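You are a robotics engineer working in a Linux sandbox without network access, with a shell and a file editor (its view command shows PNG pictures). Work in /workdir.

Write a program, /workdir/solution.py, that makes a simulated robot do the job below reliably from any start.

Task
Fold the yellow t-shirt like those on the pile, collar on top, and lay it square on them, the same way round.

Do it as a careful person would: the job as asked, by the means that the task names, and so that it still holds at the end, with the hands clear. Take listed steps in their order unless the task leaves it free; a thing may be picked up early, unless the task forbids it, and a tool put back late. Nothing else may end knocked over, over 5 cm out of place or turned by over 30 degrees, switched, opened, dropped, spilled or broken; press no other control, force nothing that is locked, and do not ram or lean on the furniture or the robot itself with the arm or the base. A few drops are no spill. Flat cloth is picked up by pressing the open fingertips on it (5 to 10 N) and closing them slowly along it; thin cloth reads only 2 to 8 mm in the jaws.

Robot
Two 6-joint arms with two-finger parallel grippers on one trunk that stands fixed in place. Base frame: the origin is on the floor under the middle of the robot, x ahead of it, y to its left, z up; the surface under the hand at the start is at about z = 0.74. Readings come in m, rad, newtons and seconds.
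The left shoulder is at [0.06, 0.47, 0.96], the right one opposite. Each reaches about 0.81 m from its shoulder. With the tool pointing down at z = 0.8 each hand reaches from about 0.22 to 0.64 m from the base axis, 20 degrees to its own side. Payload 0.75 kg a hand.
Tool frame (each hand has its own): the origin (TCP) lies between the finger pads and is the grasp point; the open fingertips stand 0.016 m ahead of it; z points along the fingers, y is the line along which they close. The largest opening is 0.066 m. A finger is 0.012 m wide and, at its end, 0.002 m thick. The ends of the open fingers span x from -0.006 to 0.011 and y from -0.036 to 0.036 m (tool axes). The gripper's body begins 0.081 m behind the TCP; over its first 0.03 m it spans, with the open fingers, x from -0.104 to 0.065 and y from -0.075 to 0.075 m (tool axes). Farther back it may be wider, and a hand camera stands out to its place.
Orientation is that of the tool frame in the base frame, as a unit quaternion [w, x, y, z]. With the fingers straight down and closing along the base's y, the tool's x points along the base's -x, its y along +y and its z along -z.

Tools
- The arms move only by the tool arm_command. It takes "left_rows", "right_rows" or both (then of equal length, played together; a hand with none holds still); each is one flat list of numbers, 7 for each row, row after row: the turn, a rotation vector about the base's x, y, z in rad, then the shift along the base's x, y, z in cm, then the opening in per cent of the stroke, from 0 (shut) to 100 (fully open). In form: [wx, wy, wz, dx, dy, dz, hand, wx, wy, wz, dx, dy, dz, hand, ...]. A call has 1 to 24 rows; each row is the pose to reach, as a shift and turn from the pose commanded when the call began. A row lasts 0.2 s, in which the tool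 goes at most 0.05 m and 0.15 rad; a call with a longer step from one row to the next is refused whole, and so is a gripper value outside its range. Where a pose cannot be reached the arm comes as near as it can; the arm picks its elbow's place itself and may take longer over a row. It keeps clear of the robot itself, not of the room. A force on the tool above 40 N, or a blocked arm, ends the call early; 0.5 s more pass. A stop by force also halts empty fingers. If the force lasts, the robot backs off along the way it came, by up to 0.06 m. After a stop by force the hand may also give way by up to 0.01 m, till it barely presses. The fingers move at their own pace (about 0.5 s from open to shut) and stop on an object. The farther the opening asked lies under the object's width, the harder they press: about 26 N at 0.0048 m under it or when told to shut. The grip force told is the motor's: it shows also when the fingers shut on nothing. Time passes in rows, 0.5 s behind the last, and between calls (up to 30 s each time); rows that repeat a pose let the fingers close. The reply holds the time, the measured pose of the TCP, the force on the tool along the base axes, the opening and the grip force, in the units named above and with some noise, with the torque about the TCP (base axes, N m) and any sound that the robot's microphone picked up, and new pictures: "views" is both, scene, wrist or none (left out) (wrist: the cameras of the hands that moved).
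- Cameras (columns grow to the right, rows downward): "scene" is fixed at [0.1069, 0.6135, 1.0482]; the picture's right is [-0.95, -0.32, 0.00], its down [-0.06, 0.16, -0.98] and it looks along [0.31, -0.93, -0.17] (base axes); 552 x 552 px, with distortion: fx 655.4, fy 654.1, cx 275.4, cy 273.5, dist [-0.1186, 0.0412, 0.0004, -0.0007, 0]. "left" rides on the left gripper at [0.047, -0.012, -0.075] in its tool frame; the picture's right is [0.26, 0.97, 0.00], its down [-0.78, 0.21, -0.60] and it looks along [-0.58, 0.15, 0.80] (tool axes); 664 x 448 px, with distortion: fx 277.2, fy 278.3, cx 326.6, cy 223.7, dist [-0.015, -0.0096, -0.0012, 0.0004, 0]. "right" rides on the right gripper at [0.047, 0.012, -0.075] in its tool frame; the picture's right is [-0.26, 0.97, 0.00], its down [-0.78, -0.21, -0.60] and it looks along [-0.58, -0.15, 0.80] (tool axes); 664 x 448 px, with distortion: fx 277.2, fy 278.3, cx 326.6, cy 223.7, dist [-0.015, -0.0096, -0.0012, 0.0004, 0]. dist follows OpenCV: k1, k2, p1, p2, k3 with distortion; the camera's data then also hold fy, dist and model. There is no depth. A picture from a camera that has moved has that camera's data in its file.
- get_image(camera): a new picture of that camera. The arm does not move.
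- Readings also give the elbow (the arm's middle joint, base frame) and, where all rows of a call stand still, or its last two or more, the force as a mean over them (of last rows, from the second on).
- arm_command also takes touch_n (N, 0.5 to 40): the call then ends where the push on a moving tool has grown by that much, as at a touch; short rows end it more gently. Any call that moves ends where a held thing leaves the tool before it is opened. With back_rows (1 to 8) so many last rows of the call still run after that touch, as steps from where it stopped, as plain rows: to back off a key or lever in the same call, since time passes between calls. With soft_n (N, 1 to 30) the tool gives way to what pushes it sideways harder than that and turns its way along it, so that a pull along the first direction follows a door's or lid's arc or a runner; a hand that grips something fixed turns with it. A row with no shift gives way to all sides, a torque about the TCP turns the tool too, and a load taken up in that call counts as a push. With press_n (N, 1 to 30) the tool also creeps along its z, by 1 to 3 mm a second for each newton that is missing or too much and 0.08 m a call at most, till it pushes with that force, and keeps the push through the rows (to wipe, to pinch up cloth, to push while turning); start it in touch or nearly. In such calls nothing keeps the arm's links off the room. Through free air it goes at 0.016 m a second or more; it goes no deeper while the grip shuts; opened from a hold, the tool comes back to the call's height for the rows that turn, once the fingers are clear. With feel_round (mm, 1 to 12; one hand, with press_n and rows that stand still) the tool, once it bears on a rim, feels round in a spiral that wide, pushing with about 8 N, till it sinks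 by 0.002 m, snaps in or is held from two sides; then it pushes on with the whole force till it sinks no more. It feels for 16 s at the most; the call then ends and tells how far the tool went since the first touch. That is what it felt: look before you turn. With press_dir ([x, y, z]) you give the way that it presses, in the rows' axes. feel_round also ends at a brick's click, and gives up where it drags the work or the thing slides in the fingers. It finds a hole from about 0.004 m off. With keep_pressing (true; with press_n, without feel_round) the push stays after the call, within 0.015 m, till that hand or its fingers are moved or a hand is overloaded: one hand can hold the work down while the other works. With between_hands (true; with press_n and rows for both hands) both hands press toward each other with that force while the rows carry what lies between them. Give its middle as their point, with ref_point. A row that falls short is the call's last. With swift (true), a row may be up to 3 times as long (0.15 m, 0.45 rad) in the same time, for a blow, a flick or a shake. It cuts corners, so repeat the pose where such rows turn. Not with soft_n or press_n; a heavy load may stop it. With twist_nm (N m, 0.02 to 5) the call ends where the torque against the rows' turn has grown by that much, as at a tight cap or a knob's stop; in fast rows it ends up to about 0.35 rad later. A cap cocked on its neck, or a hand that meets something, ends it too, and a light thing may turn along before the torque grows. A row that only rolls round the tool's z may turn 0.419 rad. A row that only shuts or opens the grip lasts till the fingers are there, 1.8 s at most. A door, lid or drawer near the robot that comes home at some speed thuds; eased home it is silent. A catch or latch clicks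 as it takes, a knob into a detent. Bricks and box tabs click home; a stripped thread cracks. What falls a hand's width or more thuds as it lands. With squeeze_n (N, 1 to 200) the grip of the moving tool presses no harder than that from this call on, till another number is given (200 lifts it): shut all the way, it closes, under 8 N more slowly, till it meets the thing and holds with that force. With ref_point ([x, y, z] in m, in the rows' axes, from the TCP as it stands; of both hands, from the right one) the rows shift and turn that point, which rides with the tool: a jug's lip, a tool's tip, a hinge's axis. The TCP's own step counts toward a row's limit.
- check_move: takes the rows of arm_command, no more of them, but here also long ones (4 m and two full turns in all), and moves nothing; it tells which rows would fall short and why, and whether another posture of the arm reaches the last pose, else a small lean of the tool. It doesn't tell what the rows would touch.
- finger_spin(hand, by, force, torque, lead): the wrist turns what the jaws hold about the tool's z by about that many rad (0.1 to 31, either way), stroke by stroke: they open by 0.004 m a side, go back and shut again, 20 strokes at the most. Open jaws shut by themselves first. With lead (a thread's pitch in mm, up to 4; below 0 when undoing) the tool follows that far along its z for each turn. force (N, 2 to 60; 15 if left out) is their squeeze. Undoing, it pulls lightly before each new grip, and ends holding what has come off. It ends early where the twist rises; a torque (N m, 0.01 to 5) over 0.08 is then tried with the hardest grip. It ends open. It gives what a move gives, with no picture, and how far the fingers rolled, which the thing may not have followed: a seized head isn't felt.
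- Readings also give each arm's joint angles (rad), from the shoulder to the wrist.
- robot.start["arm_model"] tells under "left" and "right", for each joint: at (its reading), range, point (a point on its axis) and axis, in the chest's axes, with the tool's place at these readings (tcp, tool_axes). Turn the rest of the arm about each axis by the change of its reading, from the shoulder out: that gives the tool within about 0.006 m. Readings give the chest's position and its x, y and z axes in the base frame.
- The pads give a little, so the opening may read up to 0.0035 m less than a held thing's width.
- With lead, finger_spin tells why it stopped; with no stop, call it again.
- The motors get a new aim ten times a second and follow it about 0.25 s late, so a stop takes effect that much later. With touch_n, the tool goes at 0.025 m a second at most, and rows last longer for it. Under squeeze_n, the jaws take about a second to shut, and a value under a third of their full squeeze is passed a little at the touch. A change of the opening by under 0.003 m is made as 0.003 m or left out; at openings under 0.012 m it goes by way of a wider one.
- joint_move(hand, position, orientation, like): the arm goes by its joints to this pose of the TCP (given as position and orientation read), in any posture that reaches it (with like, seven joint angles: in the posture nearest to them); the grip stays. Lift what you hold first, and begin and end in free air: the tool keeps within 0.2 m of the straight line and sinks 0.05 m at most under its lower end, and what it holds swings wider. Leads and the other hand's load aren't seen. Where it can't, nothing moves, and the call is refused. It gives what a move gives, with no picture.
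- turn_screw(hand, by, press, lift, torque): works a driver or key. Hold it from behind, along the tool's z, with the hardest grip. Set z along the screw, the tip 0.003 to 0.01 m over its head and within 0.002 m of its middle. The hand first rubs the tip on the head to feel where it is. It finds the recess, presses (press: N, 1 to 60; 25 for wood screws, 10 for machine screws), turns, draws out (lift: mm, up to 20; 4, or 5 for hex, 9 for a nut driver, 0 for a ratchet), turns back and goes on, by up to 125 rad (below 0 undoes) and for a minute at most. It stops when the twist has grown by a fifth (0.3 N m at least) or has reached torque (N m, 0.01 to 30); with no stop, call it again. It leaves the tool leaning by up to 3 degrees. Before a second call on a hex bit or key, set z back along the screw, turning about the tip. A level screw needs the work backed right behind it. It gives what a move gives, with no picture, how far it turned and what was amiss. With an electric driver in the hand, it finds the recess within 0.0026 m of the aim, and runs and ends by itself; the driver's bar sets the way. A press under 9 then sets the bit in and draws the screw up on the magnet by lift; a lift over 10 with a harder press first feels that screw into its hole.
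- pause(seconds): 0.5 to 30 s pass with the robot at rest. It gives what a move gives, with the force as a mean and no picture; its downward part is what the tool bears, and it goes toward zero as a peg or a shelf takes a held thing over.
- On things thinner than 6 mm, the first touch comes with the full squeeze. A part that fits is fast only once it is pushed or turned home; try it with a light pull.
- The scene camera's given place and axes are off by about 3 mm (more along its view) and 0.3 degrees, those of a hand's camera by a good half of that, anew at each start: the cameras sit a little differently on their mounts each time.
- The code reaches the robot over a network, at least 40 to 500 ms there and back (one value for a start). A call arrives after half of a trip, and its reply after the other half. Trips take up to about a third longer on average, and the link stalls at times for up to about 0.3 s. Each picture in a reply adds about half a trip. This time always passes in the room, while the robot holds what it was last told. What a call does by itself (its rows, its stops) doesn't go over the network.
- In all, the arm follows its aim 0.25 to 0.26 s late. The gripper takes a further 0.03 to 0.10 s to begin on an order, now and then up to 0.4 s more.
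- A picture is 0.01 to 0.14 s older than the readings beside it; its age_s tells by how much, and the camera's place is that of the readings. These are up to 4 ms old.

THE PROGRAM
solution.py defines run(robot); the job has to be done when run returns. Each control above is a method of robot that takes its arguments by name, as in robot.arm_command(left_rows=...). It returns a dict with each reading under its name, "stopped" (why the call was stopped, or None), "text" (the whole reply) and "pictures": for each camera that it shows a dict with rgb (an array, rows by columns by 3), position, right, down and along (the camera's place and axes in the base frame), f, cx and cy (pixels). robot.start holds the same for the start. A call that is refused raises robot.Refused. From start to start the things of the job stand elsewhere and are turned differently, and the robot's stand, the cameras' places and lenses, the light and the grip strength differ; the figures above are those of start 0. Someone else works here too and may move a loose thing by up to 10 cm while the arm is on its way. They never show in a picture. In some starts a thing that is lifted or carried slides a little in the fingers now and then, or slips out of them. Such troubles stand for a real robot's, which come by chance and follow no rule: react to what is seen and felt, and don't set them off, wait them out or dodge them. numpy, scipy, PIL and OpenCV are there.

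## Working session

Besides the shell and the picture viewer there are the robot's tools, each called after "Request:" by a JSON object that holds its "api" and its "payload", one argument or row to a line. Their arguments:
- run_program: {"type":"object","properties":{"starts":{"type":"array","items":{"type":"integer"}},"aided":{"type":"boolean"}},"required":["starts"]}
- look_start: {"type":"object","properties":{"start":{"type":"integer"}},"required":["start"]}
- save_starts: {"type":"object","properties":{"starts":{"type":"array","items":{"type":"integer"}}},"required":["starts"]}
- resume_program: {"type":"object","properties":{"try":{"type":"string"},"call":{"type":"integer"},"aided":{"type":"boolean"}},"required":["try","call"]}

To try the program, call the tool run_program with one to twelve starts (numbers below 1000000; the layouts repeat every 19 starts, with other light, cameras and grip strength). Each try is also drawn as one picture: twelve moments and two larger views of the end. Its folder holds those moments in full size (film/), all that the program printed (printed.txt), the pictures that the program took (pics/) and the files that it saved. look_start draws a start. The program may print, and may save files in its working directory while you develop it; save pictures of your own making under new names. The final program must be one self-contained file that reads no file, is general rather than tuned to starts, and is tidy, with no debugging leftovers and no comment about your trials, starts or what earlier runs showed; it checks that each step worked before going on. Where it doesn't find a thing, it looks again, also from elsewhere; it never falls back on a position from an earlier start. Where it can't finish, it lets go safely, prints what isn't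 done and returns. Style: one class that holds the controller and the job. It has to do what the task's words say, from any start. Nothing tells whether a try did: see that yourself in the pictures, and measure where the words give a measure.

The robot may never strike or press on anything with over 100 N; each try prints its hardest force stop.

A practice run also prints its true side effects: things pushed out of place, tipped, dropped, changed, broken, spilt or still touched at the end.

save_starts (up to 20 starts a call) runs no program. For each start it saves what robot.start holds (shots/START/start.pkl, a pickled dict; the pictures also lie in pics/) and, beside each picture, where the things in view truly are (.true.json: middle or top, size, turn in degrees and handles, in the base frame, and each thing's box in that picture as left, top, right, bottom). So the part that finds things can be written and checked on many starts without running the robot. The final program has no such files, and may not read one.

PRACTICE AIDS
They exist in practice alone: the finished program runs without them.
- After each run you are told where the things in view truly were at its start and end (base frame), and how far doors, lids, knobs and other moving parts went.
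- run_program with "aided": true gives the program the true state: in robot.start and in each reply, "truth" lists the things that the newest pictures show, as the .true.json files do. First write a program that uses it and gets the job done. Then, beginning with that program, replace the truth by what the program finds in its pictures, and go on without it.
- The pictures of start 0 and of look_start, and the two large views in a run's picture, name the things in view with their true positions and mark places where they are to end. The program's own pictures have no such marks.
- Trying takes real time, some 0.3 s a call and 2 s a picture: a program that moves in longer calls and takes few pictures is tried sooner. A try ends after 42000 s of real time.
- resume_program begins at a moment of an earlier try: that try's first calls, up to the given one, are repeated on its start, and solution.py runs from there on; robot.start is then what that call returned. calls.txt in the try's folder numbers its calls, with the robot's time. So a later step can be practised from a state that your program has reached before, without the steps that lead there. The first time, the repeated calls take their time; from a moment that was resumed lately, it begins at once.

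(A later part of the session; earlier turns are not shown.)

```bash
cd /workdir && ls runs | tail -30 && wc -l dev/core.py && cat dev/core.py
```

```text
011_start14
011_start15
011_start16
011_start4
011_start5
011_start6
011_start7
011_start9
012_start1
012_start12
012_start14
012_start15
012_start16
012_start4
012_start5
012_start6
012_start7
012_start9
013_start0
013_start1
013_start12
013_start13
013_start14
013_start15
013_start16
013_start4
013_start5
013_start6
013_start7
013_start9
772 dev/core.py
"""Folds the T-shirt that lies face down on the table and lays it on the pile of folded ones.

The hand cameras are first calibrated on the outline of the flat shirt. Both hands then fold in
the two sides and fold the hem up to the collar. The right hand lifts the packet by its fold,
turns it round and draws it onto the pile, so that it comes to lie collar up.
"""
import re
from types import SimpleNamespace

import cv2
import numpy as np

HANDS = ("left", "right")
SIDE = {"left": 1, "right": -1}
OTHER = {"left": "right", "right": "left"}
UP = np.array([0.0, 0.0, 1.0])


def turn(vector):
    """Rotation matrix of a rotation vector."""
    return cv2.Rodrigues(np.asarray(vector, float))[0]


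def turn_between(start, end):
    """Rotation vector that takes one orientation to another."""
    return cv2.Rodrigues(end @ start.T)[0].ravel()


def heading(degrees):
    """Unit vector in the table's plane."""
    return np.array([np.cos(np.radians(degrees)), np.sin(np.radians(degrees))])


def bearing(vector):
    return np.degrees(np.arctan2(vector[1], vector[0]))


def tilt(lean, toward):
    """Rotation that leans downward fingers by so many degrees toward a bearing."""
    x, y = heading(toward)
    return turn(np.radians(lean) * np.array([y, -x, 0.0]))


def down(yaw):
    """Fingers straight down; at yaw 0 they close along y, at 90 along x."""
    return turn(np.radians(yaw) * UP) @ np.diag([-1.0, 1.0, -1.0])


def to_table(frame, points):
    """From a frame (x, y, bearing), with u along and v to the left, to the base frame."""
    c, s = heading(frame[2])
    return np.asarray(points, float) @ np.array([[c, s], [-s, c]]) + frame[:2]


def to_frame(frame, points):
    c, s = heading(frame[2])
    return (np.asarray(points, float) - frame[:2]) @ np.array([[c, -s], [s, c]])


def hull(points):
    return cv2.convexHull(points.astype(np.float32))[:, 0]


class Trouble(Exception):
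    """The job can't go on."""


class ShirtFolder:
    # The robot, in m.
    WRIST = 0.2             # from the wrist to the TCP
    REACH = 0.58            # from the shoulder to the wrist, with the elbow still bent
    TIP = 0.016             # from the TCP to the fingertips
    STROKE = 0.066
    FINGER = np.array([[x, y, z] for z, xs, ys in ((0.018, (-0.006, 0.013), (-0.003, 0.004)),
                                                   (-0.04, (-0.016, 0.024), (-0.002, 0.032)),
                                                   (-0.07, (-0.020, 0.028), (-0.002, 0.038)))
                       for x in xs for y in ys])
    # Poses from which the open fingers hide little: x, y, z, yaw, lean and its bearing.
    VIEWS = {"table": {"left": (0.259, 0.238, 1.2, -10, 41, -131), "right": (0.267, -0.3, 1.151, 11, 45, 130)},
             "near": {"left": (0.27, 0.2, 0.87, -40, 0, 0), "right": (0.27, -0.22, 0.87, 40, 0, 0)},
             "pile": {"left": (0.38, 0.2, 1.22, -12, 58, -117), "right": (0.36, -0.357, 1.23, -69, 52, 98)}}
    # The map of the table: its corner and cell size in m, and its cells along x and y.
    MAP_CORNER, CELL, MAP_SHAPE = np.array([0.1, -0.75]), 0.001, (750, 1200)
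    # Half a T-shirt of length 1, as a first guess: hem, armpit, cuff, cuff, shoulder, neck, nape.
    T_SHIRT = np.array([[0.0, 0.37], [0.6, 0.37], [0.56, 0.47], [0.77, 0.56], [0.88, 0.4], [1.0, 0.12], [0.97, 0.05]])
    HEM, ARMPIT, CUFF_LOW, CUFF_HIGH, SHOULDER, NECK, NAPE = range(7)
    P = dict(place=0.268, bulge=0.003, cuff_bite=0.032, cuff_top=0.75, cuff_end=0.03, cuff_over=-0.008, cuff_sweep=0.025,
             corner_dir=35, corner_u=0.027, corner_v=0.021, corner_gap=58, corner_turn=75, corner_lean=28,
             corner_top=0.9, corner_end=0.022, corner_over=-0.003, corner_sweep=0.018, corner_open=40,
             hem_bite=0.03, hem_gap=62, hem_in=0.018, hem_tilt=7, hem_lift=0.24, hem_taut=0.004, hem_end=0.035, hem_over=-0.005, hem_lean=-10, hem_sweep=0.015,
             fold_at=0.022, fold_gap=70, fold_tilt=8, peel=1.0,
             lay_from=0.1, lay_lean=25, lay_high=0.165, lay_end=0.025, lay_in=0.015, lay_sweep=0.015)

    def __init__(self, robot):
        self.robot = robot
        self.reading = dict(robot.start)
        self.table = 0.74
        self.arms = {hand: self.read_model(hand) for hand in HANDS}
        self.errors = {hand: np.zeros(12) for hand in HANDS}
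        self.sent, self.aim = {}, {}
        for hand in HANDS:
            self.resync(hand)
            self.aim[hand] = (*self.sent[hand], 100.0)
        self.shape = self.frame = self.pile = self.cloth = None

    # ------------------------------------------------------------------ kinematics

    def read_model(self, hand):
        model = self.reading["arm_model"][hand]
        chest, axes = np.array(self.reading["chest position"]), np.array(self.reading["chest axes"])
        used = np.linalg.norm(model["axis"], axis=1) > 0.5
        spin = np.array(model["axis"])[used] @ axes
        return SimpleNamespace(used=used, at=np.array(model["at"])[used], range=np.array(model["range"])[used],
                               points=np.array(model["point"])[used] @ axes + chest,
                               axes=spin / np.linalg.norm(spin, axis=1, keepdims=True),
                               tcp=np.array(model["tcp"]) @ axes + chest,
                               tool=axes.T @ np.array(model["tool_axes"]).T)

    def joints(self, hand):
        return np.array(self.reading[hand + "_joint angles"])[self.arms[hand].used]

    def forward(self, hand, joints):
        """The TCP, the tool's axes and the Jacobian at these joint angles."""
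        arm = self.arms[hand]
        rotation, shift, points, axes = np.eye(3), np.zeros(3), [], []
        for point, axis, angle in zip(arm.points, arm.axes, joints - arm.at):
            points.append(rotation @ point + shift)
            axes.append(rotation @ axis)
            step = turn(axis * angle)
            shift = shift + rotation @ (point - step @ point)
            rotation = rotation @ step
        tcp = rotation @ arm.tcp + shift
        return tcp, rotation @ arm.tool, np.hstack([np.cross(axes, tcp - points), self.WRIST * np.array(axes)]).T

    def inverse(self, hand, position, rotation, joints):
        """The joint angles for a pose, from nearby ones."""
        for _ in range(8):
            tcp, tool, jacobian = self.forward(hand, joints)
            miss = np.r_[position - tcp, self.WRIST * turn_between(tool, rotation)]
            if np.linalg.norm(miss) < 0.001:
                break
            step = np.linalg.solve(jacobian.T @ jacobian + 4e-4 * np.eye(6), jacobian.T @ miss)
            joints = np.clip(joints + step, *self.arms[hand].range.T)
        return joints

    def tool_error(self, hand, joints, errors):
        """How the tool is shifted and turned by errors of the joints and of the arm's place."""
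        tcp, tool, _ = self.forward(hand, joints)
        true_tcp, true_tool, _ = self.forward(hand, joints + errors[:6])
        return true_tcp - tcp + errors[6:9], true_tool @ tool.T

    def read_pose(self, hand):
        w, *vector = self.reading[hand + "_orientation"]
        size = np.linalg.norm(vector)
        return np.array(self.reading[hand + "_position"]), turn(np.array(vector) * 2 * np.arctan2(size, w) / size)

    def true_pose(self, hand):
        position, rotation = self.read_pose(hand)
        shift, twist = self.tool_error(hand, self.joints(hand), self.errors[hand])
        return position + shift, twist @ rotation

    def reaches(self, hand, place, height, rotation):
        wrist = self.above(place, height, rotation) - self.WRIST * rotation[:, 2]
        return np.linalg.norm(wrist - self.arms[hand].points[1]) < self.REACH

    def pose(self, hand, place, height, rotation, opening):
        """A waypoint for the fingertips, the tool leaned away from the shoulder as far as the reach needs."""
        outward = bearing(place - self.arms[hand].points[1][:2])
        for lean in range(60):
            leaned = tilt(lean, outward) @ rotation
            if self.reaches(hand, place, height, leaned):
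                return self.above(place, height, leaned), leaned, opening
        raise Trouble(f"the {hand} hand can't reach {np.round(place, 2)}")

    def level(self, hand, place, yaw):
        """An orientation that reaches a place on the table with both fingertips at one height."""
        for lean in sorted(range(-45, 46), key=abs):
            if self.reaches(hand, place, 0.02, tilt(lean, yaw) @ down(yaw)):
                return tilt(lean, yaw) @ down(yaw)
        raise Trouble(f"the {hand} hand can't reach the cloth at {np.round(place, 2)}")

    def above(self, place, height, rotation):
        """The TCP's position when the fingertips stand so high over a place on the table."""
        return np.r_[place, self.table + height] - self.TIP * rotation[:, 2]

    # ------------------------------------------------------------------ motion

    def resync(self, hand):
        self.sent[hand] = self.read_pose(hand)

    def move(self, paths, step=0.045, rows=1, hold=0, **options):
        """Takes the hands together through waypoints (position, orientation, opening; None keeps it)."""
        ways = {hand: [] for hand in paths}
        for waypoints in zip(*paths.values()):
            starts = [self.aim[hand] for hand in paths]
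            ends = [[old if new is None else new for old, new in zip(*pair)] for pair in zip(starts, waypoints)]
            count = max(rows, *(int(np.ceil(max(np.linalg.norm(end[0] - start[0]) / step,
                                                np.linalg.norm(turn_between(start[1], end[1])) / 0.135)))
                                for start, end in zip(starts, ends)))
            for hand, start, end in zip(paths, starts, ends):
                for part in np.linspace(0, 1, count + 1)[1:]:
                    ways[hand].append((start[0] + part * (end[0] - start[0]),
                                       turn(part * turn_between(start[1], end[1])) @ start[1],
                                       start[2] + part * (end[2] - start[2])))
                self.aim[hand] = tuple(end)
        ways = {hand: way + way[-1:] * hold for hand, way in ways.items()}
        while all(ways.values()):
            batch = {hand: self.commands(hand, way[:24]) for hand, way in ways.items()}
            last = len(next(iter(ways.values()))) <= 24
            short = self.send(batch, {k: v for k, v in options.items() if k != "views" or last})
            ways = {hand: way[short or 24:] for hand, way in ways.items()}
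            if short and all(ways.values()):
                return self.move(ways, **options)

    def commands(self, hand, way):
        """The poses to command so that the tool truly takes this way, in steps the arm accepts."""
        joints, (last_position, last_rotation), result = self.joints(hand), self.sent[hand], []
        for position, rotation, opening in way:
            joints = self.inverse(hand, position, rotation, joints)
            shift, twist = self.tool_error(hand, joints, -self.errors[hand])
            change, swing = position + shift - last_position, turn_between(last_rotation, twist @ rotation)
            last_position = last_position + change * min(1, 0.049 / max(np.linalg.norm(change), 1e-9))
            last_rotation = turn(swing * min(1, 0.148 / max(np.linalg.norm(swing), 1e-9))) @ last_rotation
            result.append((last_position, last_rotation, opening))
        return result

    def send(self, batch, options):
        rows = {hand + "_rows": [float(number) for position, rotation, opening in way for number in
                                 (*turn_between(self.sent[hand][1], rotation), *(100 * (position - self.sent[hand][0])),
                                  np.clip(opening, 0, 100))]
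                for hand, way in batch.items()}
        reply = self.robot.arm_command(**rows, **options)
        self.reading.update(reply)
        short = re.search(r"out of reach.*?row (\d+)", reply["text"])
        for hand, way in batch.items():
            self.sent[hand] = way[-1][:2]
            if reply["stopped"] or short:
                self.resync(hand)
                self.aim[hand] = (*self.true_pose(hand), way[int(short[1]) - 1 if short else -1][2])
            elif "press_n" in options:
                sunk = (self.read_pose(hand)[0][2] - 0.005 - self.sent[hand][0][2]) * UP
                self.sent[hand] = (self.sent[hand][0] + sunk, self.sent[hand][1])
                self.aim[hand] = (self.aim[hand][0] + sunk, *self.aim[hand][1:])
        if reply["stopped"]:
            raise Trouble(f"a move was cut short: {reply['stopped']}")
        return int(short[1]) if short else 0

    def tips(self, hand):
        """The place on the table under the fingertips."""
        position, rotation = self.true_pose(hand)
        return (position + self.TIP * rotation[:, 2])[:2]

    def settle(self, paths, **options):
        """Like move, but first takes up what the soft joints have left the tools short of."""
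        for hand in paths:
            self.resync(hand)
        self.move(paths, **options)

    def view_pose(self, name, hand, offset=(0, 0)):
        x, y, z, yaw, lean, toward = self.VIEWS[name][hand]
        return np.array([x + offset[0], y + offset[1], z]), tilt(lean, toward) @ down(yaw), 100

    # ------------------------------------------------------------------ seeing

    def take(self, hand):
        """The hand's newest picture, with where it shows yellow and where the fingers leave it free."""
        picture = self.reading["pictures"][hand]
        lens = np.array([[picture["f"], 0, picture["cx"]], [0, picture["fy"], picture["cy"]], [0, 0, 1]])
        rgb = cv2.undistort(picture["rgb"], lens, np.array(picture["dist"], float)).astype(np.float32)
        _, green, blue = cv2.split(cv2.GaussianBlur(rgb, (0, 0), 0.8))
        view = SimpleNamespace(hand=hand, joints=self.joints(hand), lens=lens, grey=green,
                               position=np.array(picture["position"]),
                               axes=np.array([picture[axis] for axis in ("right", "down", "along")]),
                               yellow=np.clip((green - blue) / (green + blue + 10) / 0.44, 0, 1) * (green > 40))
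        view.tcp, view.tool = self.read_pose(hand)
        view.free = np.zeros(green.shape, np.uint8)
        view.free[6:-6, 6:-6] = 1
        for side in (1, -1):
            finger = (self.FINGER + [0, self.reading[hand + "_grip_width"] / 2, 0]) * [1, side, 1]
            seen = (finger @ view.tool.T + view.tcp - view.position) @ view.axes.T
            pixels = seen[:, :2] / np.maximum(seen[:, 2:], 0.003) * lens.diagonal()[:2] + lens[:2, 2]
< truncated lines 314-574 >
...d) * grip.opening / 200 * self.STROKE

        def over(grip, height):
            reach = half_gap(grip)
            return self.above(grip.anchor + reach[:2], height + abs(reach[2]), grip.rotation), grip.rotation, grip.opening

        self.move({hand: [over(grip, 0.06)] for hand, grip in grips.items()}, hold=1, views="wrist")
        if not all(self.still_there(self.take(hand), thickness / 2) for hand in grips):
            self.note("moved", pic=False)
        for _ in range(3):
            self.settle({hand: [over(grip, 0.013)] for hand, grip in grips.items()}, step=0.025)
            self.press({hand: [(None, None, None)] for hand in grips}, 7, rows=6)
            self.press({hand: [(self.aim[hand][0] - half_gap(grip), None, 0)] for hand, grip in grips.items()}, 7, rows=7, hold=1)
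            self.note("pinch", [self.reading[hand + "_grip_width"] for hand in grips])
            grips = {hand: grip for hand, grip in grips.items() if not self.holds(hand)}
            if not grips:
                return True
            for grip in grips.values():
                grip.anchor = grip.anchor + grip.deeper
            self.move({hand: [(self.aim[hand][0] + 0.02 * UP, None, grip.opening), over(grip, 0.045)]
                       for hand, grip in grips.items()}, rows=2)
        return False

    def note(self, *what):
        pass

    def holds(self, hand):
        return self.reading[hand + "_grip_width"] > 0.0008

    def arc(self, hand, start, end, top, last, turned, count):
        """Waypoints that carry a pinched edge over in a bow; turned gives the orientation along it."""
        return [self.pose(hand, start + part * (end - start), 0.002 + top * np.sin(np.pi * part) + last * part, turned(part), 0)
                for part in np.linspace(0, 1, count + 1)[1:]]

    def let_go(self, ways):
        """Opens the hands and takes them along steps (shift in the shirt's frame, rise, opening) from where they are."""
        paths = {}
        for hand, way in ways.items():
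            position, rotation, _ = self.aim[hand]
            tips = position + self.TIP * rotation[:, 2]
            paths[hand] = [self.pose(hand, to_table(np.r_[tips[:2], self.frame[2]], (u, v)), tips[2] - self.table + rise, rotation, opening)
                           for u, v, rise, opening in way]
        self.move(paths, step=0.03)

    # ------------------------------------------------------------------ the job

    def find_shirt_and_pile(self):
        views = [self.take(hand) for hand in HANDS] + self.look("near")
        pile_views, table_views = self.look("pile"), self.look("table")
        frame, shape, cover = self.rough_frame(table_views)
        share = self.calibrate(views + pile_views + table_views, frame, shape)
        self.cloth = self.filled(to_table(self.frame, self.outline(self.shape)))
        self.pile = self.find_pile(pile_views)
        self.note("cal", [cover, share, self.table, *self.frame], "pile", [*self.pile.frame, self.pile.length, self.pile.width, self.pile.height])
        self.pile.width, self.pile.length = 0.189, 0.229

    def slide_to_work_place(self):
        """Draws the flat shirt to where both hands reach its corners clear of the robot's body."""
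        length, self.WORK_PLACE = self.shape[self.NECK, 0], np.array([self.P["place"], 0.0, 0.0])
        spots = {hand: np.array([0.8 * length, SIDE[hand] * 0.78 * self.shape[self.HEM, 1]]) for hand in HANDS}
        starts = {hand: to_table(self.frame, spot) for hand, spot in spots.items()}
        ends = {hand: to_table(self.WORK_PLACE, spot) for hand, spot in spots.items()}
        turned = {hand: self.pose(hand, ends[hand], 0.02, down(0), 0)[1] for hand in HANDS}
        self.move({hand: [self.pose(hand, starts[hand], 0.07, turned[hand], 0)] for hand in HANDS})
        self.settle({hand: [self.pose(hand, starts[hand], 0.012, turned[hand], 0)] for hand in HANDS}, step=0.03)
        self.press({hand: [(None, None, None)] for hand in HANDS}, 4, rows=4)
        self.press({hand: [(self.aim[hand][0] + np.r_[1.1 * (ends[hand] - starts[hand]), 0], None, None)] for hand in HANDS},
                   4, rows=5, hold=1)
        self.let_go({hand: [(0, 0, 0.03, 0), (-0.03, 0.03 * SIDE[hand], 0.09, 50)] for hand in HANDS})
        self.frame, share = self.fit_frame(self.survey(), self.WORK_PLACE)
        self.note("slid", [*self.frame, share])

    def fold_side(self, near, lines):
        """The near hand takes the cuff and the far hand the hem's corner, and they fold that side in.

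        lines: how far from the middle the fold is to lie at the hem and at the sleeve."""
        far, side, angle, P = OTHER[near], SIDE[near], self.frame[2], self.P
        low, high = self.shape[[self.CUFF_LOW, self.CUFF_HIGH]] * [1, side]
        slant = bearing(high - low)
        outward = heading(slant + 90 * side)
        cuff = (low + high) / 2 - P["cuff_bite"] * outward
        corner = np.array([P["corner_u"], side * (self.shape[self.HEM, 1] - P["corner_v"])])
        cuff_at, corner_at = to_table(self.frame, [cuff, corner])
        yaw, across = angle + side * (90 - P["corner_dir"]), heading(angle + 180 - side * P["corner_dir"])
        corner_turn = self.level(far, corner_at + across * P["corner_gap"] / 200 * self.STROKE, yaw)
        grips = {near: SimpleNamespace(anchor=cuff_at, outward=heading(angle + slant + 90 * side), opening=60,
                                       rotation=self.level(near, cuff_at, angle + slant),
                                       deeper=-0.008 * heading(angle + slant + 90 * side)),
                 far: SimpleNamespace(anchor=corner_at, outward=across, opening=P["corner_gap"], rotation=corner_turn,
                                      deeper=0.007 * heading(angle - 45 * side))}
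        self.move({near: [self.pose(near, cuff_at, 0.14, down(angle + slant), 60)],
                   far: [self.pose(far, to_table(self.frame, (0.045, 0.05 * side)), 0.14, down(yaw), P["corner_gap"])]})
        if not self.pinch(grips, 0.003):
            raise Trouble("no grip")
        corner_flap, cuff_flap = np.abs([corner[1], cuff[1]]) - lines - P["bulge"]
        cuff_at, corner_at, inward = self.tips(near), self.tips(far), heading(angle - 90 * side)
        cuff_to = cuff_at + inward * (2 * cuff_flap + P["cuff_over"])
        corner_to = corner_at + inward * (2 * corner_flap + P["corner_over"])
        leans = turn_between(down(yaw), corner_turn), turn_between(np.eye(3), tilt(P["corner_lean"], angle + 90 * side))
        paths = {near: self.arc(near, cuff_at, cuff_to, P["cuff_top"] * cuff_flap, P["cuff_end"],
                                lambda part: down(angle + slant * (1 - 2 * part)), 6),
                 far: self.arc(far, corner_at, corner_to, P["corner_top"] * corner_flap, P["corner_end"],
                               lambda part: turn(leans[0] + part * (leans[1] - leans[0])) @ down(yaw - side * part * P["corner_turn"]), 6)}
        self.move(paths, step=0.028)
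        self.settle({hand: [(None, None, None)] for hand in HANDS})
        self.note("down", [self.reading[hand + "_grip_width"] for hand in (near, far)], pic=False)
        a, b, o = P["cuff_sweep"] * side, P["corner_sweep"] * side, P["corner_open"]
        self.let_go({near: [(0, 0, 0.002, 35), (-0.002, -0.004 * side, 0.004, 45), (-0.012, -a, 0.01, 45),
                            (-0.02, -a, 0.04, 45), (-0.06, 0.035 * side, 0.1, 60)],
                     far: [(0, 0, 0.002, 25), (0, -0.2 * b, 0.004, o), (-0.006, -b, 0.01, o),
                           (-0.006, -1.2 * b, 0.04, o), (0.02, -0.08 * side, 0.1, 60)]})

    def fold_sides(self):
        half, P = self.pile.width / 2, self.P
        self.fold_side("right", np.array([half, half]))
        self.frame, share = self.fit_frame(self.survey(), self.frame, SIDE["left"])
        points = self.cloth_points()
        creases = np.array([-self.span(points, 0, u)[0] for u in (0.04, 0.17, 0.32)])
        self.note("side1", [*self.frame, share], "crease", creases)
        self.fold_side("left", half + np.clip((half - creases[[0, 2]]) / 2, -0.008, 0.008))
        self.survey()
        before = self.frame
        points = self.cloth_points()
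        self.note("crease", [self.span(points, 0, u)[1] for u in (0.04, 0.17, 0.32)])
        length, widths = self.fit_band()
        self.note("side2", [*self.frame, length], "widths", widths)
        if widths[0] < 0.16:
            raise Trouble("narrow")

    def fold_hem(self):
        """Both hands take the hem near the strip's corners, lift it, which draws the collar nearer, and lay it on the collar."""
        P, angle, points, length = self.P, self.frame[2], self.cloth_points(), self.shape[self.NECK, 0]
        right, left = self.span(points, 0, 0.03)
        spread = max((left - right) / 2 - P["hem_in"], 0.055)
        grips, spots = {}, {}

        def turned(hand, lean):
            return tilt(lean, angle) @ tilt(20, angle - 90 * SIDE[hand]) @ down(angle + 90 * SIDE[hand])

        for hand in HANDS:
            v = (left + right) / 2 + SIDE[hand] * spread
            spots[hand] = np.array([self.span(points, 1, v)[0] + P["hem_bite"], v])
            grips[hand] = SimpleNamespace(anchor=to_table(self.frame, spots[hand]), outward=-heading(angle), opening=P["hem_gap"],
                                          rotation=turned(hand, P["hem_tilt"]), deeper=0.008 * heading(angle))
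        self.move({hand: [self.pose(hand, to_table(self.frame, spots[hand] + [0.02, 0.07 * SIDE[hand]]), 0.15, grip.rotation, 66)]
                   for hand, grip in grips.items()})
        if not self.pinch(grips, 0.01):
            raise Trouble("no grip")
        spread += P["hem_taut"]

        def both(u, v, height, lean):
            return {hand: self.pose(hand, to_table(self.frame, (u, v + SIDE[hand] * spread)), height, turned(hand, lean), 0) for hand in HANDS}

        def follow(steps, **options):
            self.move({hand: [step[hand] for step in steps] for hand in HANDS}, step=0.032, **options)

        follow([both(P["hem_bite"], 0, 0.06, 10), both(0.01, 0, P["hem_lift"], 18)], hold=1, views="wrist")
        cloth = self.cloth_map([self.take(hand) for hand in HANDS], 0.004)[0]
        points = to_frame(self.frame, np.argwhere(self.filled(self.patches(cloth)[0])) * self.CELL + self.MAP_CORNER)
        collar = np.percentile(points[np.abs(points[:, 1]) < 0.1, 0], 99.8)
        middle = self.span(points, 0, collar - 0.06).mean()
        self.note("hem", [collar, middle], [self.reading[hand + "_grip_width"] for hand in HANDS])
        fold, end = collar - length / 2 + 0.01, collar - P["hem_bite"] + P["hem_over"]
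        steps = [both(fold + (end - fold) * np.sin(part * np.pi / 2), middle * (1 + part) / 2,
                      P["hem_end"] * part + min(0.175, P["hem_lift"]) * np.cos(part * np.pi / 2), P["hem_lean"] * part)
                 for part in np.linspace(0, 1, 6)]
        follow(steps)
        self.settle({hand: [(None, None, None)] for hand in HANDS})
        self.note("down", [self.reading[hand + "_grip_width"] for hand in HANDS])
        a = P["hem_sweep"]
        self.let_go({hand: [(0, 0, 0.002, 35), (0.3 * a, 0.002 * s, 0.004, 45), (a, 0.006 * s, 0.012, 45), (a, 0.02 * s, 0.04, 45), (-0.05, 0.1 * s, 0.1, 60)]
                     for hand, s in SIDE.items()})
        self.survey(0.013, printed=True)
        length, widths = self.fit_band()
        self.note("packet", [*self.frame, length], "widths", widths)
        return length

    def lay_on_pile(self, length):
        hand, P, angle = "right", self.P, self.frame[2]
        views = self.look("pile")
        pile = self.find_pile(views)
        self.note("pile", [*pile.frame, pile.length, pile.width, pile.height], pic=False)
        anchor = to_table(self.frame, (P["fold_at"], 0))
        grip = SimpleNamespace(anchor=anchor, outward=heading(angle) * (1 if P["fold_tilt"] > 30 else -1), opening=P["fold_gap"],
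                               rotation=tilt(P["fold_tilt"], angle) @ self.level(hand, anchor, angle + 90), deeper=0.008 * heading(angle))
        watch = lambda x, y, z, lean: (np.array([x, y, z]), tilt(lean, -90) @ down(-90), 100)
        self.move({hand: [self.pose(hand, anchor - [0.0, 0.08], 0.22, down(angle + 45), 88)], "left": [watch(anchor[0] + 0.1, 0.26, 0.92, 40)]})
        if not self.pinch({hand: grip}, 0.03):
            raise Trouble("no grip")
        top, way = pile.height, pile.frame[2]
        along = lambda u: to_table(pile.frame, (u, 0))
        turned = lambda lean: tilt(lean, way) @ down(way - 90)
        start = to_frame(self.frame, self.tips(hand))[0]
        still = (None, None, None)
        rise = lambda height, v: to_table(self.frame, (start + P["peel"] * min(height - 0.02, 0.16), v))
        lifted = rise(0.27, -0.04)
        self.move({hand: [still], "left": [still]}, views="wrist")
        self.note("hung0")
        self.move({hand: [self.pose(hand, rise(0.11, 0), 0.11, down(angle + 90), 0)], "left": [still]}, step=0.04, views="wrist")
        self.note("hung1")
        self.move({hand: [self.pose(hand, rise(0.19, 0), 0.19, down(angle + 90), 0), self.pose(hand, lifted, 0.27, down(angle + 90), 0)],
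                   "left": [still, still]}, step=0.04, hold=2, views="wrist")
        self.note("hung2")
        beyond, end = pile.length / 2 + P["lay_from"], -(length + 0.012) / 2 + P["lay_in"]
        self.move({hand: [self.pose(hand, (lifted + along(beyond)) / 2, top + 0.26, down((angle + way) / 2), 0),
                          self.pose(hand, along(beyond), top + 0.25, turned(P["lay_lean"]), 0)],
                   "left": [still, watch(0.46, 0.0, 0.93, 42)]}, step=0.04, hold=2, views="wrist")
        self.note("carried", [self.reading[hand + "_grip_width"]])
        self.move({hand: [self.pose(hand, along(beyond - 0.03), top + P["lay_high"], turned(P["lay_lean"]), 0),
                          self.pose(hand, along(beyond - 0.11), top + P["lay_high"] - 0.03, turned(P["lay_lean"]), 0)],
                   "left": [still, still]}, step=0.03, views="wrist")
        self.note("lay1")
        self.move({hand: [self.pose(hand, along(end + 0.04), top + P["lay_end"] + 0.02, turned(P["lay_lean"] / 3), 0),
                          self.pose(hand, along(end), top + P["lay_end"], turned(0), 0)]}, step=0.025)
        self.settle({hand: [still], "left": [still]}, views="wrist")
        self.note("lay2", [self.reading[hand + "_grip_width"]])
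        self.frame, a = pile.frame, P["lay_sweep"]
        self.let_go({hand: [(0, 0, 0.001, 35), (-0.3 * a, 0, 0.002, 45), (-a, 0, 0.008, 45), (-a, 0, 0.04, 45), (0.03, 0, 0.14, 100)]})
        self.move({"left": [watch(0.4, 0.22, 1.05, 40)]})
        self.look("pile")
        self.note("end")

    def run(self):
        self.find_shirt_and_pile()
        self.slide_to_work_place()
        self.fold_sides()
        self.lay_on_pile(self.fold_hem())


def run(robot):
    ShirtFolder(robot).run()
```

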